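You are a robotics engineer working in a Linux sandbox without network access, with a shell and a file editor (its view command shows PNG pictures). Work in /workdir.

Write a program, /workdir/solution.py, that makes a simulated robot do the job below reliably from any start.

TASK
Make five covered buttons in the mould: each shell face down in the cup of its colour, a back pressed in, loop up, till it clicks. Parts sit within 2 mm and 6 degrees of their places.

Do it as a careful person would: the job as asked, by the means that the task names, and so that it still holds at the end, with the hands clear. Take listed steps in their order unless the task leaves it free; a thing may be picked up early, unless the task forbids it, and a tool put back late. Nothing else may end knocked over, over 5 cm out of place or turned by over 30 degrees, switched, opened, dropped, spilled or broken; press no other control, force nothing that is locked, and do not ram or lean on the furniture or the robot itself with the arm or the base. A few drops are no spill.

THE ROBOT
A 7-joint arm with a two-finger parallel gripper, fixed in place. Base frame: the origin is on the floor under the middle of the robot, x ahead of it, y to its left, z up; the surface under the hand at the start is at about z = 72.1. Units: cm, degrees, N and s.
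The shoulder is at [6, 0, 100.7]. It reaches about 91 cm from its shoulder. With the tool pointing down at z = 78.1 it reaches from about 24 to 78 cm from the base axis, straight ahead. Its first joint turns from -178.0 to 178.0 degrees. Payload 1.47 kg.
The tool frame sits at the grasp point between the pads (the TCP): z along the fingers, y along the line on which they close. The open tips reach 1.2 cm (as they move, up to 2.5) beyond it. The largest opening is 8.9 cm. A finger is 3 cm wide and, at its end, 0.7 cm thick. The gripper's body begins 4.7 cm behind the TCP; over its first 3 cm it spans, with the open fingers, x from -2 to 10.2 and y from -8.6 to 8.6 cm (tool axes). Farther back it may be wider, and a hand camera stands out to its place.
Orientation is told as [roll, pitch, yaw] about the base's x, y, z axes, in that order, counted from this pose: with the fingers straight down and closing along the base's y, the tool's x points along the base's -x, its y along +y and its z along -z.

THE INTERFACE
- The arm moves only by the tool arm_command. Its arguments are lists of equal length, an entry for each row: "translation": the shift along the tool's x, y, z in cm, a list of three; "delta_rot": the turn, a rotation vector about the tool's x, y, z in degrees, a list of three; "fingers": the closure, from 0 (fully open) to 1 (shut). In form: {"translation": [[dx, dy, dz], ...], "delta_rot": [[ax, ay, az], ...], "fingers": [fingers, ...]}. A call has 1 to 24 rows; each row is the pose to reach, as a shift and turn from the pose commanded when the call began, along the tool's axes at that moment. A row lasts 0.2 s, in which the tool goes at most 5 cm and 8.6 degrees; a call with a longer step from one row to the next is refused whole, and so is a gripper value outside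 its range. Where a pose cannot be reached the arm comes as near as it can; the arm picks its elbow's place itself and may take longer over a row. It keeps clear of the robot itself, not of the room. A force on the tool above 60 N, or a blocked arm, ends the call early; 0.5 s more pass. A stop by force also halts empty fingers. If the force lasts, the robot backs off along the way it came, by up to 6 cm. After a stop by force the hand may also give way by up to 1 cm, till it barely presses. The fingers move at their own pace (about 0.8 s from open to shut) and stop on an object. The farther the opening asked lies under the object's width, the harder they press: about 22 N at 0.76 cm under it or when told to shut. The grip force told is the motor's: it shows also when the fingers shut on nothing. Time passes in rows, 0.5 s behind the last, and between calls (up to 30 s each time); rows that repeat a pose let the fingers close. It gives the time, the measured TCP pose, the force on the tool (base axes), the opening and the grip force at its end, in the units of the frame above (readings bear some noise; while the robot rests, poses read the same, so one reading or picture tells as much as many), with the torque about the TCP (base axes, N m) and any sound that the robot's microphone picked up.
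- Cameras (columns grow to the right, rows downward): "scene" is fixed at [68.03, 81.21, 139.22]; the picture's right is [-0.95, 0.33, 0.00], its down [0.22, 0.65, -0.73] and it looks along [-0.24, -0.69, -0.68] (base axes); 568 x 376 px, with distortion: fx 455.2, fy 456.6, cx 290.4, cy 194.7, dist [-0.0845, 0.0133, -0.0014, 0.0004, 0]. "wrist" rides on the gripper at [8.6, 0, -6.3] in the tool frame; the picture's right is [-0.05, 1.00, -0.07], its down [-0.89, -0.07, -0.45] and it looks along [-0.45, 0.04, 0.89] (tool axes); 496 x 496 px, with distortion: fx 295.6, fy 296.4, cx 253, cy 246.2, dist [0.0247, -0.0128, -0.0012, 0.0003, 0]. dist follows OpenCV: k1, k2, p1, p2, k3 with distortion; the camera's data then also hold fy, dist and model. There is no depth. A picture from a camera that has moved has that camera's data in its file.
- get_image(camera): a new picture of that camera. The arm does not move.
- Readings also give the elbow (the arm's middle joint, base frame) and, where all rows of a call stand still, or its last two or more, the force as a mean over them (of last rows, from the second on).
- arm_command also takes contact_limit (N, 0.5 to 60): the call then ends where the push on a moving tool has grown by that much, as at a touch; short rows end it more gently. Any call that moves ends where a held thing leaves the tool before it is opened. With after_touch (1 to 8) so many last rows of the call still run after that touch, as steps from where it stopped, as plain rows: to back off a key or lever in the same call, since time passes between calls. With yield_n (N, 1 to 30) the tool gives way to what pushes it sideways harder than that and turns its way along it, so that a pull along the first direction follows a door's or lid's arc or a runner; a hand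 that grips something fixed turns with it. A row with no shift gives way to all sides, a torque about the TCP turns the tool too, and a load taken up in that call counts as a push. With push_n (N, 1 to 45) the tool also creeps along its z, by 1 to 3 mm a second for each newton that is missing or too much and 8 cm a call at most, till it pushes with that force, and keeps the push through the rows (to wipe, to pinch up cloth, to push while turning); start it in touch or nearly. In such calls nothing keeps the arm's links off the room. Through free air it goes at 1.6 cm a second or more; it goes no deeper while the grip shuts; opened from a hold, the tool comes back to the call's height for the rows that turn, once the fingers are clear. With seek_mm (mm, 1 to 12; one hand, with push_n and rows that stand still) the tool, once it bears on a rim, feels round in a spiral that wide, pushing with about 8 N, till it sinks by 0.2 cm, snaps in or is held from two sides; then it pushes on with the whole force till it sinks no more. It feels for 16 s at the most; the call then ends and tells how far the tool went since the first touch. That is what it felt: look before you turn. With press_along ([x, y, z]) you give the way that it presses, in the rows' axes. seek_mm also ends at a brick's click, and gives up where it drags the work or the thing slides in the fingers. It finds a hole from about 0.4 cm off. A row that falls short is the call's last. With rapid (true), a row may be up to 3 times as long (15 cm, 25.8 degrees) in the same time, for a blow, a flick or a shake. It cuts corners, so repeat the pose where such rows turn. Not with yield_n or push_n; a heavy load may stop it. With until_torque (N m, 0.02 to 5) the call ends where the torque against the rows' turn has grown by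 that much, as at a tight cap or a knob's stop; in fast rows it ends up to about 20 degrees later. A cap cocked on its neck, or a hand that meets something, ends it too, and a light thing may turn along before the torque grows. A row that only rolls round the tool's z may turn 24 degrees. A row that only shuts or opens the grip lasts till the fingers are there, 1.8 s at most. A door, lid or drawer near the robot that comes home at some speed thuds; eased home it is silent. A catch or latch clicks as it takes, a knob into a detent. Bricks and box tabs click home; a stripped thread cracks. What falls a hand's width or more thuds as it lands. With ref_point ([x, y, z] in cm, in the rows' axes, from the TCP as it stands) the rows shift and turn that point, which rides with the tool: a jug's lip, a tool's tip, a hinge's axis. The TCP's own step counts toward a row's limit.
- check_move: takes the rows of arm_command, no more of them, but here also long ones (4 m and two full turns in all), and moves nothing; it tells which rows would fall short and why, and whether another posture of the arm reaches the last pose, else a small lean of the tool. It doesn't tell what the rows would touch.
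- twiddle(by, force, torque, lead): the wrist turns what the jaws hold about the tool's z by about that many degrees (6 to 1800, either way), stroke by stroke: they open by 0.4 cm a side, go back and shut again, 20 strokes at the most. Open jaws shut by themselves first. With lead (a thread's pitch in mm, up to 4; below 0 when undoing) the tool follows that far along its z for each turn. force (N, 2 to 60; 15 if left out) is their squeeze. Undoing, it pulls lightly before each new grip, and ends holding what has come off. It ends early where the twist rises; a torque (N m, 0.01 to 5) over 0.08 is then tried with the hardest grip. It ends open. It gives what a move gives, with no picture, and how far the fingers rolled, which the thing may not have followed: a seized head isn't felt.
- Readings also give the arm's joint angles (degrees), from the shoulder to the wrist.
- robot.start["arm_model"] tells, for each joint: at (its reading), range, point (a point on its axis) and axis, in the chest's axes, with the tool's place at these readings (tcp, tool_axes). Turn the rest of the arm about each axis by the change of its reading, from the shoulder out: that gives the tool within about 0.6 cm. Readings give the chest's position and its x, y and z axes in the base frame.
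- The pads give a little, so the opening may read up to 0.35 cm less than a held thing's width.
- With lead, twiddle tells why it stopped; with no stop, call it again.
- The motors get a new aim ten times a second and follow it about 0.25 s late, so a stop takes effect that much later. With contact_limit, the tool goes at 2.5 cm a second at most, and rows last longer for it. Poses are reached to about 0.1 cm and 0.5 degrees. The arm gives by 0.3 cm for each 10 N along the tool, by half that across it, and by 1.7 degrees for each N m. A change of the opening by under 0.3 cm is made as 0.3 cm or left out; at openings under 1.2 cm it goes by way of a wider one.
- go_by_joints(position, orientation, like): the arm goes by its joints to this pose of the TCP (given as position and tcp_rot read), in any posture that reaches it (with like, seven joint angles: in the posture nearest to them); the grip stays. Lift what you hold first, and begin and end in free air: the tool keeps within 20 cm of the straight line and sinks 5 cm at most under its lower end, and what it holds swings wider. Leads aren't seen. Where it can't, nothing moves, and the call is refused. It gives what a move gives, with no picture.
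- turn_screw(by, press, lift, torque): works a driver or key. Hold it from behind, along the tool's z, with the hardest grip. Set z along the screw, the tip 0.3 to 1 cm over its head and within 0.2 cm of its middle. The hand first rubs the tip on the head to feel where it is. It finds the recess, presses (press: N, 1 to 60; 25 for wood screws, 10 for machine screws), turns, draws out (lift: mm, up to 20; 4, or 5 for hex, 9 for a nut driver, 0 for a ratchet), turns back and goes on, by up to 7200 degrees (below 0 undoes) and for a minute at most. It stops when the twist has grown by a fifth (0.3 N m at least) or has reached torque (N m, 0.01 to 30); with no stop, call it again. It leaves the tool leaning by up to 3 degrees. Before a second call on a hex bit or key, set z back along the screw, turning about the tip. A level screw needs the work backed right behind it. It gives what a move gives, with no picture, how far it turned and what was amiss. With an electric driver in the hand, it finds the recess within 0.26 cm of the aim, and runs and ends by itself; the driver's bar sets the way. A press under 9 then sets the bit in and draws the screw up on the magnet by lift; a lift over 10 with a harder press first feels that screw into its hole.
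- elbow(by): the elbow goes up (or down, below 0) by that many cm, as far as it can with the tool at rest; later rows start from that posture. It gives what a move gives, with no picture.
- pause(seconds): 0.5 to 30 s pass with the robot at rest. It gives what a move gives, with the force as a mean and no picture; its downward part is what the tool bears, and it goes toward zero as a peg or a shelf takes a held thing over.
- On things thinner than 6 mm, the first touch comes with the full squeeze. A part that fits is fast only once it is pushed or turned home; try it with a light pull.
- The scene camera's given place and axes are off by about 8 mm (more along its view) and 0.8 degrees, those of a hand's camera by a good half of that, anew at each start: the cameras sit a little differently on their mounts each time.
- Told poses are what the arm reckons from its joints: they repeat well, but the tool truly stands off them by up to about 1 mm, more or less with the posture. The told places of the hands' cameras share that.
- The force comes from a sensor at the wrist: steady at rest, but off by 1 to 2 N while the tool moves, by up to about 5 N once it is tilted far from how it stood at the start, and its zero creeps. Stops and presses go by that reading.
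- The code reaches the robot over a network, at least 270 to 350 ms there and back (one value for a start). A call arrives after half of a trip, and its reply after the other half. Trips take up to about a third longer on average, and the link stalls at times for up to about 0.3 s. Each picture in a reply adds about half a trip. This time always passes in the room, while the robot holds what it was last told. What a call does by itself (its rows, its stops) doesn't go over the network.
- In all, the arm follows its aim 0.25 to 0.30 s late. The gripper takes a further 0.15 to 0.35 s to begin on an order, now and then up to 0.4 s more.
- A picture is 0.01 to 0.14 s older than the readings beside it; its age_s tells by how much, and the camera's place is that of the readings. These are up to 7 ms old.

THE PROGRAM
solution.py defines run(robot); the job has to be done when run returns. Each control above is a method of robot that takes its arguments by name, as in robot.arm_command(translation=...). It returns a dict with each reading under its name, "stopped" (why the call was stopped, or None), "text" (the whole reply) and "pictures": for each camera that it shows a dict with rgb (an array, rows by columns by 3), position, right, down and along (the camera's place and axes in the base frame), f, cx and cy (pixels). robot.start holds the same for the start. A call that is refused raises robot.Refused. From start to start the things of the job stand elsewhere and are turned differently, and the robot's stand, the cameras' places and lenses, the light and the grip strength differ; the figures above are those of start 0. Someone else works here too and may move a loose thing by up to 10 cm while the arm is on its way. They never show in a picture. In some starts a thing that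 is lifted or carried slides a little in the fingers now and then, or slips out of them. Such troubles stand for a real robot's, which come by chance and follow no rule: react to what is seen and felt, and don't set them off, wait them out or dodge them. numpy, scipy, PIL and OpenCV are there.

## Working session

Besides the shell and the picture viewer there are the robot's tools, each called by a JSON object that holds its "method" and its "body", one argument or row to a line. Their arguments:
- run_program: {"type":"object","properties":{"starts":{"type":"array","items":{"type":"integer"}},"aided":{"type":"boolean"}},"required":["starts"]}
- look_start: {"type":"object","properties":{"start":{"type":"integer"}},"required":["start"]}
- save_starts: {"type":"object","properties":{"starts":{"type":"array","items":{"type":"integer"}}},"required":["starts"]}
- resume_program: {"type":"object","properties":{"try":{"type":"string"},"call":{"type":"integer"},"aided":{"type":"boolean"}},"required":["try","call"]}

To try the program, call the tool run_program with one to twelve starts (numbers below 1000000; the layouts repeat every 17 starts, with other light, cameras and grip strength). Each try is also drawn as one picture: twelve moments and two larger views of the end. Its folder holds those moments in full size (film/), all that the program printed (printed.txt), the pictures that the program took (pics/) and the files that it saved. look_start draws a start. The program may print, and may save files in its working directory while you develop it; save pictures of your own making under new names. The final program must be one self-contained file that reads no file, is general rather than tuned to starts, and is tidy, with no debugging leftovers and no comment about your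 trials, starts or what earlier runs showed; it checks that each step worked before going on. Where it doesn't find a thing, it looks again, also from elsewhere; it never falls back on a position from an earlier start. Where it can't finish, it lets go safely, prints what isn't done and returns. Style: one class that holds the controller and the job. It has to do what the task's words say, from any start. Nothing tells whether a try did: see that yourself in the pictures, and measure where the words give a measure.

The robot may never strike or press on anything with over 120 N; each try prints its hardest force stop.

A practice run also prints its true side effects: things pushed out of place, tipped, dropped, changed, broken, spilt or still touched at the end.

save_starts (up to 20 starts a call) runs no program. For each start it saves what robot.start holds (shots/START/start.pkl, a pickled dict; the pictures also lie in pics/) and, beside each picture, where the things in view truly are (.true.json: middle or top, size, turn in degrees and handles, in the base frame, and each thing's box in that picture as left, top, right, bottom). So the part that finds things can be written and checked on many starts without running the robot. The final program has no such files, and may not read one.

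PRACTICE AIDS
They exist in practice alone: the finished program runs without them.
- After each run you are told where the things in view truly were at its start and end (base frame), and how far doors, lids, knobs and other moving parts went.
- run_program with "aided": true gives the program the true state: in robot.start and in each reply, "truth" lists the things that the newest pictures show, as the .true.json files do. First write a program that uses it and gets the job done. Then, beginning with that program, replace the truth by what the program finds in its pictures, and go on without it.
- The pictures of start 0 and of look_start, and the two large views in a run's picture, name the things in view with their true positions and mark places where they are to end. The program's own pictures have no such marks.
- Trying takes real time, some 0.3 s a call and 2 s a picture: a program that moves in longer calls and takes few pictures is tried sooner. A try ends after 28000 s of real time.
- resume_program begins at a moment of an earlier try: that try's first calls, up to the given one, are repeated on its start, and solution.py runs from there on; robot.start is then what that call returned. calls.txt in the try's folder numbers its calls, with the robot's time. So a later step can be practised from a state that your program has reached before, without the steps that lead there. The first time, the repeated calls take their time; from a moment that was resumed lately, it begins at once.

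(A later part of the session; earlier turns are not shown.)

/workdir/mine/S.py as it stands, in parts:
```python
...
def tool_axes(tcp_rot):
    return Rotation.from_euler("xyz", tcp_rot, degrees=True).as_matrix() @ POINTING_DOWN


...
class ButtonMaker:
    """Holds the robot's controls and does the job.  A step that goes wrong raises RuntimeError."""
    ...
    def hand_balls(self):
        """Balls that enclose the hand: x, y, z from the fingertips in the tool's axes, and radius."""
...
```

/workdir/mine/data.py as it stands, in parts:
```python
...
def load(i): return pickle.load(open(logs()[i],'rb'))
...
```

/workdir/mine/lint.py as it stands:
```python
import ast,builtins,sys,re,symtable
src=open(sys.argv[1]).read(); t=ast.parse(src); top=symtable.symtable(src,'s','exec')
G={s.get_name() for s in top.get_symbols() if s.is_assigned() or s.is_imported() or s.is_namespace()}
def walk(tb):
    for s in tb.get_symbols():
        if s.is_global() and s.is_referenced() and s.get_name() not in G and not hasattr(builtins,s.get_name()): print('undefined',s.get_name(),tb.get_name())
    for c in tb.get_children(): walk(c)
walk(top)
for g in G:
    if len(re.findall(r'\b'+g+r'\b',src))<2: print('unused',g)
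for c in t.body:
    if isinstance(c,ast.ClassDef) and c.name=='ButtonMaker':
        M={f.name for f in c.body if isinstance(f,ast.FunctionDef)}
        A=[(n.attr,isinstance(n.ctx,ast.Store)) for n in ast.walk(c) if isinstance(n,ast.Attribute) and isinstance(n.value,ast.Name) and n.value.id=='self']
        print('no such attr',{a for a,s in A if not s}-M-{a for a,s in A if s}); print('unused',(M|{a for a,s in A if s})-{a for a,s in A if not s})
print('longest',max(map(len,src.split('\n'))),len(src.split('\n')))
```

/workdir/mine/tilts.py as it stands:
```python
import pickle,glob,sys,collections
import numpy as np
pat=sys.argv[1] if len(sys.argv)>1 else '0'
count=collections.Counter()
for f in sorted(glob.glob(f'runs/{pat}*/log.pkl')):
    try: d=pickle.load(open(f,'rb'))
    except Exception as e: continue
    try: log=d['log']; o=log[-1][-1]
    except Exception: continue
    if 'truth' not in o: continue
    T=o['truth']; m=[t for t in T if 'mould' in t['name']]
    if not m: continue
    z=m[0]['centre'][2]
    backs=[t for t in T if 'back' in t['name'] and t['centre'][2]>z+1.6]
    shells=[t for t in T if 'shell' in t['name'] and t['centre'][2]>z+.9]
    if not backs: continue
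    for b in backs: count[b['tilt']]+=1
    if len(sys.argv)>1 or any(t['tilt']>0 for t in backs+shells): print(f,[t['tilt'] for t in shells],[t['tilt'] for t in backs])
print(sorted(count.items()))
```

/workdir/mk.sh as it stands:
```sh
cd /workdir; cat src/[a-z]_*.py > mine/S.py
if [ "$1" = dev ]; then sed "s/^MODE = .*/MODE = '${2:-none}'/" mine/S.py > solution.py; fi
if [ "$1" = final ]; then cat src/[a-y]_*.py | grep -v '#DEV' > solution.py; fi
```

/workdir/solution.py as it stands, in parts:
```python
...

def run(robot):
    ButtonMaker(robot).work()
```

{"method": "run_program", "body": {
  "starts": [156,139,122,105,88,71],
  "aided": true
}}

```text
start 156: the program ran to its end; ended at 547 s after 260 calls; force stops 0; side effects: none; picture: runs/041_start156/film.png
truly, at the start (base frame, cm): red button shell middle [24.7, 44.9, 72.6], turned 37.0 degrees; green button shell middle [58.7, 36.6, 72.6], turned -178.0 degrees; blue button shell middle [77.5, 27.9, 72.6], turned 177.0 degrees; yellow button shell middle [46.8, 67.5, 72.6], turned -34.0 degrees; pink button shell middle [34.3, 33.3, 72.6], turned 105.0 degrees; large button back middle [72.5, 25.6, 72.8], turned 135.0 degrees; large button back middle [58.1, 27.4, 72.8], turned 31.0 degrees; large button back middle [61.1, 43.1, 72.8], turned -59.0 degrees; small button back middle [41.4, 30.9, 72.8], turned 157.0 degrees; small button back middle [31.8, 54.1, 72.8], turned -12.0 degrees
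truly, at the end (base frame, cm): red button shell middle [40.9, 48.3, 74.3], turned 23.0 degrees; green button shell middle [46.6, 48.0, 74.3], turned -177.0 degrees; blue button shell middle [52.3, 47.8, 74.3], turned -147.0 degrees; yellow button shell middle [43.4, 42.7, 74.3], turned -65.0 degrees; pink button shell middle [49.1, 42.4, 74.3], turned 88.0 degrees; large button back middle [52.3, 47.8, 75.1], turned -173.0 degrees; large button back middle [46.6, 48.0, 75.1], turned 50.0 degrees; large button back middle [40.9, 48.3, 75.1], turned -41.0 degrees; small button back middle [43.4, 42.7, 75.1], turned 164.0 degrees; small button back middle [49.1, 42.4, 75.1], turned -33.0 degrees; button mould middle [46.5, 45.4, 73.2], turned -3.0 degrees; lint roller middle [45.0, 59.8, 82.4], turned 157.0 degrees; grey button shell middle [21.2, 50.8, 72.6], turned 133.0 degrees; small green basket middle [81.9, 41.5, 75.1], turned 173.0 degrees

start 139: the program ran to its end; ended at 589 s after 279 calls; force stops 0; side effects: none; picture: runs/041_start139/film.png
truly, at the start (base frame, cm): red button shell middle [24.7, 44.9, 72.6], turned 37.0 degrees; green button shell middle [58.7, 36.6, 72.6], turned -178.0 degrees; blue button shell middle [77.5, 27.9, 72.6], turned 177.0 degrees; yellow button shell middle [46.8, 67.5, 72.6], turned -34.0 degrees; pink button shell middle [34.3, 33.3, 72.6], turned 105.0 degrees; large button back middle [72.5, 25.6, 72.8], turned 135.0 degrees; large button back middle [58.1, 27.4, 72.8], turned 31.0 degrees; large button back middle [61.1, 43.1, 72.8], turned -59.0 degrees; small button back middle [41.4, 30.9, 72.8], turned 157.0 degrees; small button back middle [31.8, 54.1, 72.8], turned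 -12.0 degrees; grey button shell middle [21.2, 50.8, 72.6], turned 133.0 degrees; lint roller middle [45.0, 59.8, 82.4], turned 157.0 degrees; button mould middle [46.5, 45.3, 73.2], turned -3.0 degrees
truly, at the end (base frame, cm): red button shell middle [40.9, 48.2, 74.3], turned 26.0 degrees; green button shell middle [46.6, 47.9, 74.3], turned 166.0 degrees; blue button shell middle [52.3, 47.6, 74.3], turned -116.0 degrees; yellow button shell middle [43.5, 42.6, 74.3], turned -67.0 degrees; pink button shell middle [49.1, 42.3, 74.3], turned 91.0 degrees; large button back middle [40.9, 48.2, 75.1], turned 152.0 degrees; large button back middle [46.6, 47.9, 75.1], turned 35.0 degrees; large button back middle [52.3, 47.6, 75.1], turned -50.0 degrees; small button back middle [43.5, 42.6, 75.1], turned 163.0 degrees; small button back middle [49.1, 42.3, 75.1], turned -32.0 degrees; button mould middle [46.5, 45.3, 73.2], turned -3.0 degrees; lint roller middle [45.0, 59.8, 82.4], turned 157.0 degrees; grey button shell middle [21.2, 50.8, 72.6], turned 133.0 degrees; small green basket middle [81.9, 41.5, 75.1], turned 173.0 degrees
Trouble: the part slipped out of the fingers
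Trouble: the part did not come to rest on its seat

start 122: the program ran to its end; ended at 681 s after 317 calls; force stops 0; side effects: none; picture: runs/041_start122/film.png
truly, at the start (base frame, cm): red button shell middle [24.7, 44.9, 72.6], turned 37.0 degrees; green button shell middle [58.7, 36.6, 72.6], turned -178.0 degrees; blue button shell middle [77.5, 27.9, 72.6], turned 177.0 degrees; yellow button shell middle [46.8, 67.5, 72.6], turned -34.0 degrees; pink button shell middle [34.3, 33.3, 72.6], turned 105.0 degrees; large button back middle [72.5, 25.6, 72.8], turned 135.0 degrees; large button back middle [58.1, 27.4, 72.8], turned 31.0 degrees; large button back middle [61.1, 43.1, 72.8], turned -59.0 degrees; small button back middle [41.4, 30.9, 72.8], turned 157.0 degrees; small button back middle [31.8, 54.1, 72.8], turned -12.0 degrees
truly, at the end (base frame, cm): red button shell middle [40.9, 48.3, 74.3], turned 23.0 degrees; green button shell middle [46.7, 47.9, 74.3], turned -168.0 degrees; blue button shell middle [52.3, 47.7, 74.3], turned -154.0 degrees; yellow button shell middle [43.4, 42.6, 74.3], turned -48.0 degrees; pink button shell middle [49.1, 42.3, 74.3], turned 100.0 degrees; large button back middle [52.3, 47.7, 75.1], turned 125.0 degrees; large button back middle [46.7, 47.9, 75.1], turned 52.0 degrees; large button back middle [40.9, 48.3, 75.1], turned -45.0 degrees; small button back middle [43.4, 42.6, 75.1], turned 163.0 degrees; small button back middle [49.1, 42.3, 75.1], turned -66.0 degrees; button mould middle [46.5, 45.3, 73.2], turned -3.0 degrees; lint roller middle [45.0, 59.8, 82.4], turned 157.0 degrees; grey button shell middle [21.2, 50.8, 72.6], turned 133.0 degrees; small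 green basket middle [81.9, 41.5, 75.1], turned 173.0 degrees
Trouble: the part slipped out of the fingers
Trouble: the fingers missed the part
Trouble: the part slipped out of the fingers
Trouble: the part slipped out of the fingers

start 105: the program ran to its end; ended at 719 s after 315 calls; force stops 0; side effects: none; picture: runs/041_start105/film.png
truly, at the start (base frame, cm): red button shell middle [24.7, 44.9, 72.6], turned 37.0 degrees; green button shell middle [58.7, 36.6, 72.6], turned -178.0 degrees; blue button shell middle [77.5, 27.9, 72.6], turned 177.0 degrees; yellow button shell middle [46.8, 67.5, 72.6], turned -34.0 degrees; pink button shell middle [34.3, 33.3, 72.6], turned 105.0 degrees; large button back middle [72.5, 25.6, 72.8], turned 135.0 degrees; large button back middle [58.1, 27.4, 72.8], turned 31.0 degrees; large button back middle [61.1, 43.1, 72.8], turned -59.0 degrees; small button back middle [41.4, 30.9, 72.8], turned 157.0 degrees; small button back middle [31.8, 54.1, 72.8], turned -12.0 degrees
truly, at the end (base frame, cm): red button shell middle [40.9, 48.2, 74.3], turned 36.0 degrees; green button shell middle [46.6, 47.9, 74.3], turned 177.0 degrees; blue button shell middle [52.2, 47.7, 74.3], turned -137.0 degrees; yellow button shell middle [43.5, 42.6, 74.3], turned -67.0 degrees; pink button shell middle [49.1, 42.3, 74.3], turned 102.0 degrees; large button back middle [52.2, 47.7, 75.1], turned 125.0 degrees; large button back middle [46.6, 47.9, 75.1], turned 49.0 degrees; large button back middle [40.9, 48.2, 75.1], turned -43.0 degrees; small button back middle [43.5, 42.6, 75.1], turned 163.0 degrees; small button back middle [49.1, 42.3, 75.1], turned 171.0 degrees; button mould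 middle [46.5, 45.3, 73.2], turned -3.0 degrees; lint roller middle [45.0, 59.8, 82.4], turned 159.0 degrees; grey button shell middle [21.2, 50.8, 72.6], turned 133.0 degrees; small green basket middle [81.9, 41.5, 75.1], turned 173.0 degrees
Trouble: the part slipped out of the fingers
Trouble: the part slipped out of the fingers

start 88: the program ran to its end; ended at 583 s after 267 calls; force stops 0; side effects: none; picture: runs/041_start88/film.png
truly, at the start (base frame, cm): red button shell middle [24.7, 44.9, 72.6], turned 37.0 degrees; green button shell middle [58.7, 36.6, 72.6], turned -178.0 degrees; blue button shell middle [77.5, 27.9, 72.6], turned 177.0 degrees; yellow button shell middle [46.8, 67.5, 72.6], turned -34.0 degrees; pink button shell middle [34.3, 33.3, 72.6], turned 105.0 degrees; large button back middle [72.5, 25.6, 72.8], turned 135.0 degrees; large button back middle [58.1, 27.4, 72.8], turned 31.0 degrees; large button back middle [61.1, 43.1, 72.8], turned -59.0 degrees; small button back middle [41.4, 30.9, 72.8], turned 157.0 degrees; small button back middle [31.8, 54.1, 72.8], turned -12.0 degrees; button mould middle [46.5, 45.3, 73.2], turned -3.0 degrees
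truly, at the end (base frame, cm): red button shell middle [40.9, 48.2, 74.3], turned 24.0 degrees; green button shell middle [46.6, 47.9, 74.3], turned 177.0 degrees; blue button shell middle [52.3, 47.6, 74.3], turned -156.0 degrees; yellow button shell middle [43.4, 42.6, 74.3], turned -24.0 degrees; pink button shell middle [49.2, 42.3, 74.3], turned 100.0 degrees; large button back middle [52.3, 47.6, 75.1], turned 127.0 degrees; large button back middle [46.6, 47.9, 75.1], turned 52.0 degrees; large button back middle [40.9, 48.2, 75.1], turned -43.0 degrees; small button back middle [43.4, 42.6, 75.1], turned 164.0 degrees; small button back middle [49.2, 42.3, 75.1], turned -33.0 degrees; button mould middle [46.5, 45.3, 73.2], turned -3.0 degrees; lint roller middle [45.0, 59.8, 82.4], turned 159.0 degrees; grey button shell middle [21.2, 50.8, 72.6], turned 133.0 degrees; small green basket middle [81.9, 41.5, 75.1], turned 173.0 degrees
Trouble: the part slipped out of the fingers
Trouble: the part slipped out of the fingers

start 71: the program ran to its end; ended at 644 s after 295 calls; force stops 0; side effects: none; picture: runs/041_start71/film.png
truly, at the start (base frame, cm): red button shell middle [24.7, 44.9, 72.6], turned 37.0 degrees; green button shell middle [58.7, 36.6, 72.6], turned -178.0 degrees; blue button shell middle [77.5, 27.9, 72.6], turned 177.0 degrees; yellow button shell middle [46.8, 67.5, 72.6], turned -34.0 degrees; pink button shell middle [34.3, 33.3, 72.6], turned 105.0 degrees; large button back middle [72.5, 25.6, 72.8], turned 135.0 degrees; large button back middle [58.1, 27.4, 72.8], turned 31.0 degrees; large button back middle [61.1, 43.1, 72.8], turned -59.0 degrees; small button back middle [41.4,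 30.9, 72.8], turned 157.0 degrees; small button back middle [31.8, 54.1, 72.8], turned -12.0 degrees; grey button shell middle [21.2, 50.8, 72.6], turned 133.0 degrees
truly, at the end (base frame, cm): red button shell middle [40.9, 48.3, 74.3], turned 33.0 degrees; green button shell middle [46.6, 47.9, 74.3], turned 177.0 degrees; blue button shell middle [52.3, 47.6, 74.3], turned -147.0 degrees; yellow button shell middle [43.5, 42.6, 74.3], turned -37.0 degrees; pink button shell middle [49.1, 42.4, 74.3], turned 104.0 degrees; large button back middle [52.3, 47.6, 75.1], turned 155.0 degrees; large button back middle [40.9, 48.3, 75.1], turned 24.0 degrees; large button back middle [46.6, 47.9, 75.1], turned -54.0 degrees; small button back middle [43.5, 42.6, 75.1], turned 163.0 degrees; small button back middle [49.1, 42.4, 75.1], turned -35.0 degrees; button mould middle [46.5, 45.3, 73.2], turned -3.0 degrees; lint roller middle [45.0, 59.8, 82.4], turned 157.0 degrees; grey button shell middle [21.2, 50.8, 72.6], turned 133.0 degrees; small green basket middle [81.9, 41.5, 75.1], turned 173.0 degrees
Trouble: the part slipped out of the fingers
Trouble: the part slipped out of the fingers
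Trouble: the part slipped out of the fingers
```

```bash
cd /workdir && cp mine/final_v3.py solution.py; for d in runs/041_*; do echo "== $d"; sed -n '/STEP 3 False/,/STEP 4 False/p' $d/notes.txt | grep -E "plan|grip|set down|TROUBLE|seen" | cut -c1-150 | head -14; done; python3 mine/tilts.py 041 | tail -1
```

```text
== runs/041_start105
c136 p36 t338 plan rim [47.63 67.53 73.41 -53.83 50.00] shift 0.70 0.00 lift 0.03 hold 0.44 False 0.88 [0.77 0.00 -0.64]
c136 p36 t338 plan wall [47.65 68.85 73.76 -48.83 45.00] shift 1.05 -1.23 lift 0.18 hold 0.23 False 1.23 [0.71 0.00 -0.71]
c138 p37 t347 seen [46.82 67.46 72.12] [[shell small yellow [46.76 67.46] 1.00 0.08]]
c138 p37 t347 plan rim [47.57 67.53 73.41 -53.87 50.00] shift 0.70 0.00 lift 0.03 hold 0.44 False 0.88 [0.77 0.00 -0.64]
c138 p37 t347 plan wall [47.59 68.85 73.76 -48.87 45.00] shift 1.05 -1.23 lift 0.18 hold 0.23 False 1.23 [0.71 0.00 -0.71]
c141 p37 t358 grip 0.19 0.30 [-1.87 1.13 0.38] 16.20
c146 p37 t371 set down [30.49 45.22 72.12 -60.00 45.00] -0.01 0.23
c148 p37 t375 plan rim [30.49 45.22 72.68 -56.57 0.00] shift 0.00 0.00 lift 0.00 hold 0.46 True 0.04 [0.00 0.00 -1.00]
c150 p38 t379 seen [30.49 45.22 72.12] [[shell small yellow [30.29 45.05] 1.00 0.08] [back small None [31.76 54.10] 1.00 0.10] [shell small pink [34.3
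c150 p38 t379 plan rim [30.29 45.05 72.68 -56.68 0.00] shift 0.00 0.00 lift 0.00 hold 0.46 True 0.04 [0.00 0.00 -1.00]
c153 p38 t388 grip 2.74 2.75 [0.01 0.08 0.58] 17.30
== runs/041_start122
c112 p31 t254 plan rim [47.21 67.52 73.59 -53.95 70.00] shift 0.35 0.00 lift 0.34 hold 0.34 False 1.92 [0.94 0.00 -0.34]
c112 p31 t254 plan wall [47.48 68.86 73.69 -48.95 45.00] shift 1.05 -1.22 lift 0.18 hold 0.22 False 1.23 [0.71 0.00 -0.71]
c114 p32 t264 seen [46.64 67.47 72.04] [[shell small yellow [46.65 67.46] 1.00 0.08]]
c114 p32 t264 plan rim [47.22 67.51 73.59 -53.94 70.00] shift 0.35 0.00 lift 0.34 hold 0.34 False 1.92 [0.94 0.00 -0.34]
c114 p32 t264 plan wall [47.49 68.85 73.69 -48.94 45.00] shift 1.05 -1.22 lift 0.18 hold 0.22 False 1.23 [0.71 0.00 -0.71]
c117 p32 t276 grip 0.20 0.30 [-1.85 1.22 0.44] 24.40
c122 p32 t289 set down [30.39 45.22 72.04 -60.00 45.00] 0.02 0.12
c124 p32 t292 plan rim [30.39 45.22 72.61 -56.68 0.00] shift 0.00 0.00 lift 0.00 hold 0.45 True 0.05 [0.00 0.00 -1.00]
c126 p33 t296 seen [30.39 45.22 72.04] [[shell small yellow [30.14 45.18] 1.00 0.08] [back small None [31.65 54.04] 1.00 0.09] [shell small pink [34.2
c126 p33 t296 plan rim [30.14 45.18 72.61 -56.91 0.00] shift 0.00 0.00 lift 0.00 hold 0.45 True 0.05 [0.00 0.00 -1.00]
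c129 p33 t303 grip 2.72 2.75 [-0.06 0.04 0.58] 23.00
== runs/041_start139
c99 p26 t214 plan rim [47.32 67.54 73.65 -53.88 70.00] shift 0.35 0.00 lift 0.34 hold 0.34 False 1.92 [0.94 0.00 -0.34]
c99 p26 t214 plan wall [47.59 68.88 73.75 -48.88 45.00] shift 1.05 -1.23 lift 0.18 hold 0.23 False 1.23 [0.71 0.00 -0.71]
c101 p27 t223 seen [46.76 67.49 72.11] [[shell small yellow [46.79 67.48] 1.00 0.07]]
c101 p27 t223 plan rim [47.36 67.53 73.65 -53.85 70.00] shift 0.35 0.00 lift 0.34 hold 0.34 False 1.92 [0.94 0.00 -0.34]
c101 p27 t223 plan wall [47.62 68.87 73.75 -48.85 45.00] shift 1.05 -1.23 lift 0.18 hold 0.23 False 1.23 [0.71 0.00 -0.71]
c104 p27 t237 grip 0.20 0.30 [-1.89 1.22 0.39] 23.90
c109 p27 t250 set down [30.47 45.28 72.11 -60.00 45.00] -0.01 0.21
c111 p27 t254 plan rim [30.47 45.28 72.67 -56.62 0.00] shift 0.00 0.00 lift 0.00 hold 0.46 True 0.04 [0.00 0.00 -1.00]
c113 p28 t258 seen [30.47 45.28 72.11] [[shell small yellow [30.31 45.29] 1.00 0.07] [back small None [31.77 54.10] 1.00 0.08]]
c113 p28 t258 plan rim [30.31 45.29 72.67 -56.79 0.00] shift 0.00 0.00 lift 0.00 hold 0.46 True 0.04 [0.00 0.00 -1.00]
c116 p28 t266 grip 2.72 2.75 [-0.04 0.05 0.61] 27.50
== runs/041_start156
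c96 p26 t214 plan rim [47.61 67.47 73.40 -53.80 55.00] shift 0.70 0.00 lift 0.03 hold 0.44 False 1.05 [0.82 0.00 -0.57]
c96 p26 t214 plan wall [47.65 68.80 73.67 -48.80 45.00] shift 1.05 -1.22 lift 0.18 hold 0.23 False 1.23 [0.71 0.00 -0.71]
c98 p27 t224 seen [46.82 67.41 72.03] [[shell small yellow [46.79 67.37] 1.00 0.09]]
c98 p27 t224 plan rim [47.58 67.44 73.40 -53.80 55.00] shift 0.70 0.00 lift 0.03 hold 0.44 False 1.05 [0.82 0.00 -0.57]
c98 p27 t224 plan wall [47.63 68.76 73.67 -48.80 45.00] shift 1.05 -1.22 lift 0.18 hold 0.23 False 1.23 [0.71 0.00 -0.71]
c101 p27 t235 grip 0.21 0.30 [-1.93 1.23 0.35] 24.50
c106 p27 t248 set down [30.42 45.18 72.03 -60.00 45.00] 0.03 0.14
c108 p27 t251 plan rim [30.42 45.18 72.59 -56.60 0.00] shift 0.00 0.00 lift 0.00 hold 0.46 True 0.05 [0.00 0.00 -1.00]
c110 p28 t255 seen [30.42 45.18 72.03] [[shell small yellow [30.23 44.97] 1.00 0.09] [back small None [31.81 53.99] 1.00 0.10] [shell small pink [34.3
c110 p28 t255 plan rim [30.23 44.97 72.59 -56.68 0.00] shift 0.00 0.00 lift 0.00 hold 0.46 True 0.05 [0.00 0.00 -1.00]
c113 p28 t262 grip 2.73 2.75 [0.01 -0.03 0.54] 27.60
== runs/041_start71
c97 p26 t216 plan rim [47.38 67.55 73.65 -53.84 70.00] shift 0.35 0.00 lift 0.34 hold 0.34 False 1.92 [0.94 0.00 -0.34]
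c97 p26 t216 plan wall [47.64 68.89 73.75 -48.84 45.00] shift 1.05 -1.22 lift 0.18 hold 0.23 False 1.23 [0.71 0.00 -0.71]
c99 p27 t226 seen [46.81 67.50 72.11] [[shell small yellow [46.80 67.50] 1.00 0.08]]
c99 p27 t226 plan rim [47.36 67.55 73.65 -53.85 70.00] shift 0.35 0.00 lift 0.34 hold 0.34 False 1.92 [0.94 0.00 -0.34]
c99 p27 t226 plan wall [47.63 68.89 73.75 -48.85 45.00] shift 1.05 -1.22 lift 0.18 hold 0.23 False 1.23 [0.71 0.00 -0.71]
c102 p27 t237 grip 0.21 0.30 [-1.91 1.20 0.39] 20.20
c103 p27 t239 TROUBLE the part slipped out of the fingers stopped in row 5: the held thing left the tool; the commanded pose is now the measured one
c112 p31 t249 plan rim [45.44 66.78 73.48 -61.22 55.00] shift 0.00 0.00 lift 0.67 hold 0.37 False 1.36 [0.87 0.11 -0.48]
c112 p31 t249 plan wall [45.81 68.08 73.96 -56.22 45.00] shift 1.05 -1.22 lift 0.14 hold 0.25 False 1.59 [0.77 0.12 -0.63]
c116 p31 t274 grip 0.17 0.30 [-1.99 1.17 0.42] 19.60
c121 p31 t287 TROUBLE the part slipped out of the fingers stopped in row 13: the held thing left the tool; the commanded pose is now the measured one
c130 p35 t298 plan rim [28.15 45.77 72.67 -109.17 0.00] shift 0.00 0.00 lift 0.00 hold 0.46 True 0.05 [0.00 0.00 -1.00]
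c132 p36 t314 seen [28.15 45.77 72.11] [[shell small yellow [28.16 45.70] 1.00 0.08] [back small None [31.78 54.06] 0.64 0.12] [shell large grey [21.0
c132 p36 t314 plan rim [28.16 45.70 72.67 -109.13 0.00] shift 0.00 0.00 lift 0.00 hold 0.46 True 0.05 [0.00 0.00 -1.00]
== runs/041_start88
c102 p28 t225 plan rim [47.31 67.50 73.52 -53.96 65.00] shift 0.70 0.00 lift 0.02 hold 0.45 False 1.50 [0.91 0.00 -0.42]
c102 p28 t225 plan wall [47.41 68.83 73.66 -48.96 45.00] shift 1.05 -1.23 lift 0.18 hold 0.23 False 1.23 [0.71 0.00 -0.71]
c104 p29 t236 seen [46.58 67.44 72.02] [[shell small yellow [46.65 67.35] 1.00 0.08]]
c104 p29 t236 plan rim [47.22 67.41 73.52 -53.89 65.00] shift 0.35 0.00 lift 0.34 hold 0.31 False 1.71 [0.91 0.00 -0.42]
c104 p29 t236 plan wall [47.48 68.75 73.66 -48.89 45.00] shift 1.05 -1.23 lift 0.18 hold 0.23 False 1.23 [0.71 0.00 -0.71]
c107 p29 t248 grip 0.16 0.30 [-1.98 1.17 0.37] 23.90
c108 p29 t249 TROUBLE the part slipped out of the fingers stopped in row 5: the held thing left the tool; the commanded pose is now the measured one
c118 p33 t268 plan rim [44.27 67.99 73.24 -50.96 45.00] shift 0.35 0.00 lift 0.26 hold 0.27 False 1.06 [0.71 0.00 -0.71]
c120 p34 t283 seen [43.70 67.89 72.02] [[shell small yellow [43.72 67.96] 1.00 0.08]]
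c120 p34 t283 plan rim [44.53 68.10 73.32 -50.97 50.00] shift 0.70 0.00 lift 0.03 hold 0.44 False 1.11 [0.77 0.00 -0.64]
c125 p34 t295 grip 2.75 2.75 [-1.51 -0.01 0.20] 27.40
c130 p34 t307 set down [28.26 47.17 72.02 -60.00 50.00] 0.21 0.33
c132 p34 t311 plan rim [28.26 47.17 72.59 -59.75 0.00] shift 0.00 0.00 lift 0.00 hold 0.46 True 0.04 [0.00 0.00 -1.00]
c134 p35 t314 seen [28.26 47.17 72.02] [[shell small yellow [28.34 47.12] 1.00 0.08] [back small None [31.60 54.00] 1.00 0.08]]
[(0, 30)]
```

```bash
cd /workdir && cat > mine/t31.py <<'EOF'
import sys,pickle,glob,numpy as np; sys.path.insert(0,'mine')
import S
from scipy.spatial.transform import Rotation as Ro
np.set_printoptions(suppress=True,precision=1,linewidth=200)
for f in sorted(glob.glob(f'runs/{sys.argv[1]}*/log.pkl')):
    d=pickle.load(open(f,'rb')); last=None; J=S.ButtonMaker.__new__(S.ButtonMaker); vars(J).update(d['state']); J.held=None
    ch=[]
    for c,r,o in d['log']:
        for t in o.get('truth',[]):
            if 'roller' in t['name']:
                if last is None: R=np.array(t['centre'][:2]); up=t['tilt']>45
                elif last[1]!=(t['centre'],t['yaw'],t['tilt']): ch.append((last[0],c,t['centre'],t['yaw'],t['tilt']))
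                last=(c,(t['centre'],t['yaw'],t['tilt']))
    if not up: continue
    print(f,ch)
    prev=d['start']
    for i,(n,k,o) in enumerate(d['calls']):
        if n=='arm_command':
            A=S.tool_axes(prev['tcp_rot']); P=np.array(prev['position']); best=(9,)
            J.opening=max(o['gripper_width'],prev['gripper_width'] if len(k['translation'])<6 else 0); b=J.hand_balls()
            for row,(t,r) in enumerate(zip(k['translation'],k['delta_rot'])):
                B=A@Ro.from_rotvec(r,degrees=True).as_matrix(); h=P+A@t+2.5*B[:,2]+b[:,:3]@B.T; H=h[:,2]-J.table; r=np.hypot(*(h[:,:2]-R).T)
                g=np.minimum(np.hypot((r-2.45).clip(0),(H-10.5).clip(0)),np.hypot((r-1.3).clip(0),(H-21).clip(0)))-b[:,3]
                best=min(best,(round(g.min(),1),row,int(g.argmin())))
            if best[0]<2: print('    call',i+1,len(k['translation']),*best)
        if 'position' in o: prev=o
EOF
python3 mine/t31.py 041
```

```text
runs/041_start105/log.pkl [(138, 150, [45.0, 59.8, 82.4], 159.0, 90)]
    call 139 2 1.9 1 7
    call 140 8 1.1 7 9
    call 141 2 1.0 0 9
    call 142 5 1.6 0 9
runs/041_start122/log.pkl []
    call 116 8 1.2 7 9
    call 117 2 1.2 0 9
    call 118 5 1.7 0 9
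runs/041_start139/log.pkl []
    call 102 2 1.9 1 7
    call 103 9 1.1 8 9
    call 104 2 1.2 0 9
    call 105 5 1.6 0 9
runs/041_start156/log.pkl []
    call 99 2 1.8 1 7
    call 100 8 1.1 7 9
    call 101 2 1.0 0 9
    call 102 5 1.5 0 9
runs/041_start71/log.pkl []
    call 100 2 1.9 1 7
    call 101 8 1.2 7 9
    call 102 2 1.1 0 9
    call 103 5 1.6 0 9
runs/041_start88/log.pkl [(104, 111, [45.0, 59.8, 82.4], 159.0, 90)]
    call 105 2 1.9 1 7
    call 106 9 1.1 8 9
    call 107 2 1.1 0 9
    call 108 5 1.6 0 9
    call 124 8 1.8 7 6
    call 125 2 1.7 0 6
```

```bash
cd /workdir && python3 - <<'EOF'
import pickle,json
d=pickle.load(open('runs/041_start105/log.pkl','rb'))
C=[(n,k) for n,k,o in d['calls'][138:144]]
open('solution.py','w').write('CALLS = '+repr(C)+'''
def run(robot):
    for i,(n,k) in enumerate(CALLS):
        o=getattr(robot,n)(**k)
        print(139+i,n,o['position'],o['gripper_width'],[(t['centre'],t['yaw'],t['tilt'],t['handles']) for t in robot.get_image(camera="scene").get("truth", []) if 'roller' in t['name']])
        if i==1: robot.get_image(camera="wrist")
    raise RuntimeError("measurement only")
''')
EOF
```

```text
(no output)
```

{"method": "resume_program", "body": {
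  "try": "041_start105",
  "call": 138,
  "aided": true
}}

```text
start 105: the program crashed; ended at 364 s after 13 calls; force stops 0; side effects: cb yellow is still touched; picture: runs/042_start105/film.png
truly, at the start (base frame, cm): red button shell middle [24.7, 44.9, 72.6], turned 37.0 degrees; green button shell middle [58.7, 36.6, 72.6], turned -178.0 degrees; blue button shell middle [77.5, 27.9, 72.6], turned 177.0 degrees; yellow button shell middle [46.8, 67.5, 72.6], turned -34.0 degrees; pink button shell middle [34.3, 33.3, 72.6], turned 105.0 degrees; large button back middle [72.5, 25.6, 72.8], turned 135.0 degrees; large button back middle [58.1, 27.4, 72.8], turned 31.0 degrees; large button back middle [61.1, 43.1, 72.8], turned -59.0 degrees; small button back middle [41.4, 30.9, 72.8], turned 157.0 degrees; small button back middle [31.8, 54.1, 72.8], turned -12.0 degrees
truly, at the end (base frame, cm): red button shell middle [40.9, 48.3, 74.3], turned 24.0 degrees; green button shell middle [46.6, 48.0, 74.3], turned 177.0 degrees; blue button shell middle [52.3, 47.6, 74.3], turned -140.0 degrees; yellow button shell middle [30.3, 45.1, 75.0], turned -55.0 degrees; pink button shell middle [34.3, 33.3, 72.6], turned 105.0 degrees; large button back middle [72.5, 25.6, 72.8], turned 135.0 degrees; large button back middle [58.1, 27.4, 72.8], turned 31.0 degrees; large button back middle [61.1, 43.1, 72.8], turned -59.0 degrees; small button back middle [41.4, 30.9, 72.8], turned 157.0 degrees; small button back middle [31.8, 54.1, 72.8], turned -12.0 degrees; grey button shell middle [21.2, 50.8, 72.6], turned 133.0 degrees; button mould middle [46.5, 45.3, 73.2], turned -3.0 degrees; lint roller middle [45.0, 59.8, 82.4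], turned 159.0 degrees
139 arm_command [43.75, 68.07, 77.74] 1.41 [([45.0, 59.8, 82.4], 157.0, 90, [[45.0, 59.8, 87.8]])]
140 arm_command [45.88, 68.46, 75.49] 1.41 [([45.0, 59.8, 82.4], 159.0, 90, [[45.0, 59.8, 87.8]])]
141 arm_command [45.89, 68.46, 75.51] 0.19 [([45.0, 59.8, 82.4], 159.0, 90, [[45.0, 59.8, 87.8]])]
142 arm_command [40.98, 67.63, 80.36] 0.19 [([45.0, 59.8, 82.4], 159.0, 90, [[45.0, 59.8, 87.8]])]
143 arm_command [25.0, 46.07, 80.42] 0.19 [([45.0, 59.8, 82.4], 159.0, 90, [[45.0, 59.8, 87.8]])]
144 arm_command [29.77, 46.36, 77.99] 0.19 [([45.0, 59.8, 82.4], 159.0, 90, [[45.0, 59.8, 87.8]])]
Traceback (most recent call last):
  File "solution.py", line 7, in run
    raise RuntimeError("measurement only")
RuntimeError: measurement only
```

```bash
cd /workdir && cp mine/final_v3.py solution.py; ls runs/042_start105/pics | grep png | tail -9; python3 - <<'EOF'
import cv2,glob,numpy as np
F=sorted(glob.glob('runs/042_start105/pics/*_scene.png'))[-6:]; W=sorted(glob.glob('runs/042_start105/pics/*_wrist.png'))[-1]
I=[cv2.resize(cv2.imread(f)[150:376,90:316],(496,496),interpolation=cv2.INTER_CUBIC) for f in F[:5]]+[cv2.imread(W)]
cv2.imwrite('mine/s.png',np.vstack([np.hstack(I[:3]),np.hstack(I[3:])]))
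EOF
```

```text
171_wrist.png
173_scene.png
175_scene.png
176_wrist.png
178_scene.png
180_scene.png
182_scene.png
184_scene.png
```

View /workdir/mine/s.png

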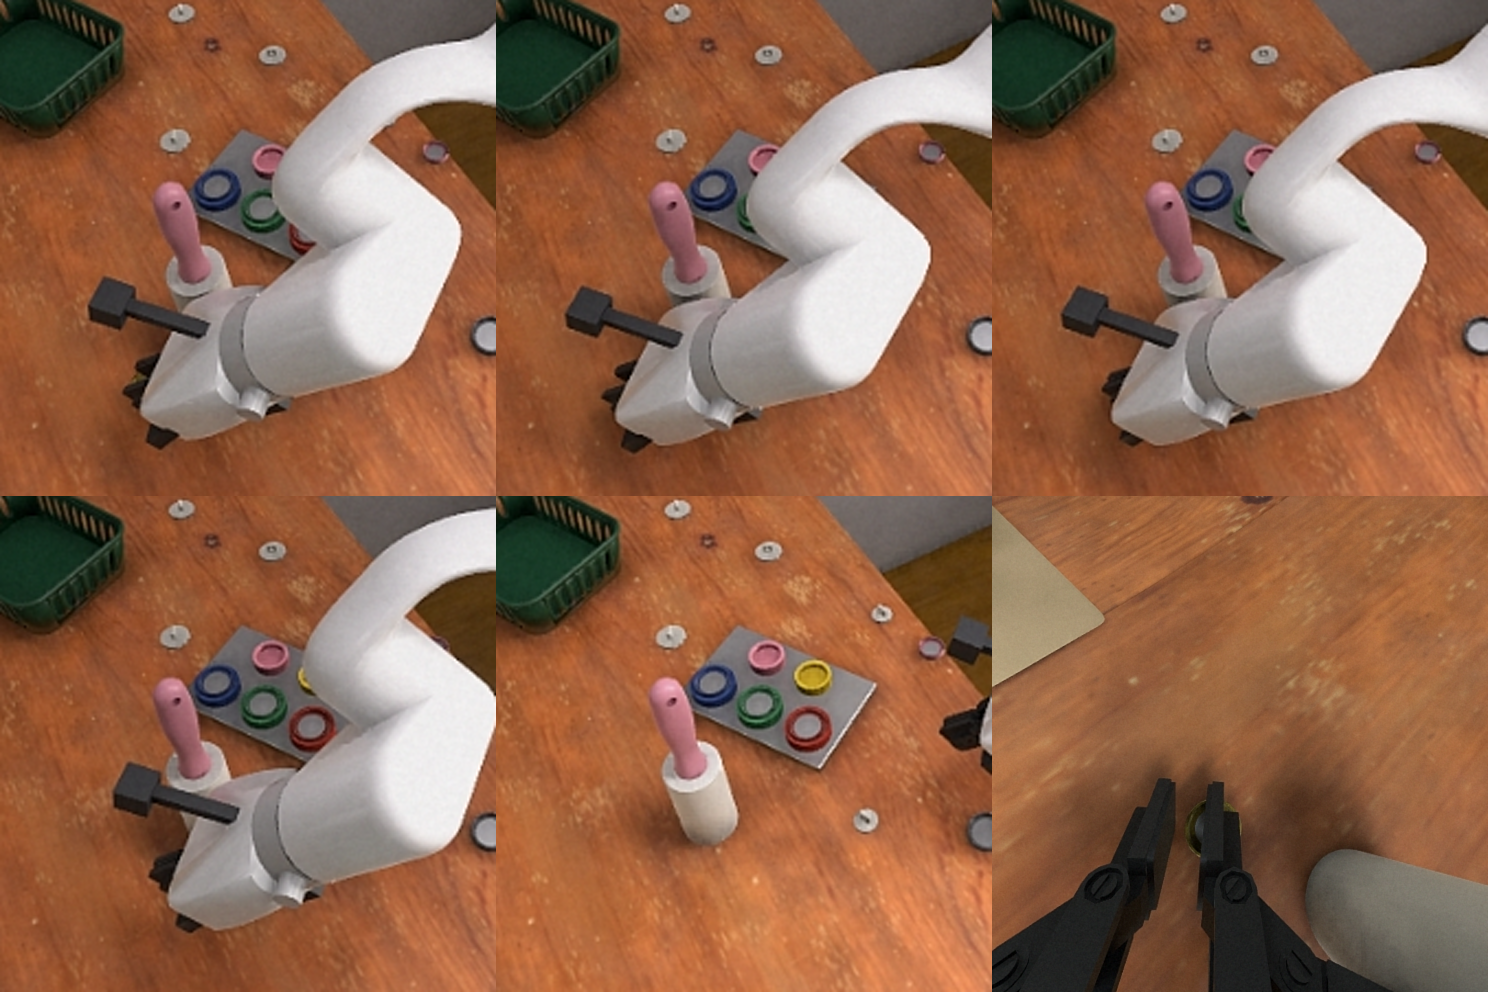

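```bash
cd /workdir && sh mk.sh final && python3 mine/lint.py solution.py; cp solution.py mine/final_v4.py; cp -r src mine/src_v6; diff mine/final_v3.py solution.py; wc -l solution.py
```

```text
unused run
no such attr set()
unused {'work', '__init__'}
longest 123 1521
768a769,772
>     def tip(self):
>         """Where the last reading puts the point between the fingertips."""
>         return np.array(self.reading["position"], float) + TIP_REACH * tool_axes(self.reading["tcp_rot"])[:, 2]
> 
772c776
<         tip = np.array(self.reading["position"], float) + TIP_REACH * axes[:, 2]
---
>         tip = self.tip()
1008a1013,1028
>     def feel_table(self):
>         """The height on which two touches agree; a single one may have met a thing that was put there."""
>         self.opening, touches = 1.5, []
>         for _ in range(4):
>             spot = self.free_spot(0.0, touches)
>             self.travel(self.drawn_back(spot))
>             height = self.table + self.touch_down(spot, 1.2, 1.5)
>             touched = self.reading["stopped"]
>             self.move(self.drawn_back(spot))
>             if touched:
>                 for earlier in touches:
>                     if abs(height - earlier[2]) < 0.25:
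>                         return (height + earlier[2]) / 2
>                 touches.append(at_height(spot[:2], height))
>         raise RuntimeError("the table was not felt")
> 
1016,1023c1036
<         self.opening = 1.5
<         spot = self.free_spot(0.0)
<         self.travel(self.drawn_back(spot))
<         self.table += self.touch_down(spot, 1.2, 1.5)
<         touched = self.reading["stopped"]
<         self.move(self.drawn_back(spot))
<         if not touched:
<             raise RuntimeError("the table was not felt")
---
>         self.table = self.feel_table()
1062c1075
<         """The ways to grip a part: a back by its loop, anything across its rim, a stray shell also by its wall."""
---
>         """The ways to grip a part: a back by its loop, anything across its rim, a shell also by its wall."""
1072c1085
<         return [rim, wall] if part.kind == "shell" and part.astray and tilt(part.axis) < 65 else [rim]
---
>         return [rim, wall] if part.kind == "shell" and tilt(part.axis) < 65 else [rim]
1123,1124c1136,1140
<         """Choose how to grip a part, and the opening for it."""
<         grasp = min((self.grasp_by(part, handle) for handle in self.handles(part)), key=lambda one: one.cost)
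---
>         """Choose how to grip a part, and the opening for it; a stray or cramped one may need another handle."""
>         usual, *others = self.handles(part)
>         grasp = self.grasp_by(part, usual)
>         if part.astray or self.crowding(grasp.pose) > 1.3:
>             grasp = min([grasp, *(self.grasp_by(part, handle) for handle in others)], key=lambda one: one.cost)
1200,1201c1216,1217
<     def free_spot(self, lean):
<         """A pose with the fingertips on a bare part of the table, handy for the hand and the mould."""
---
>     def free_spot(self, lean, used=()):
>         """A pose with the fingertips on a bare, unused part of the table, handy for the hand and the mould."""
1205a1222
>         gaps += [np.linalg.norm(xy - place[:2], axis=1) - 2.5 for place in used]
1416c1433
<         rows = self.sweep(self.pose, start, 0.5)
---
>         rows = self.sweep(self.pose, np.append(self.tip(), start[3:]), 0.5)  # no higher, or the button would be lifted
1520 solution.py
```

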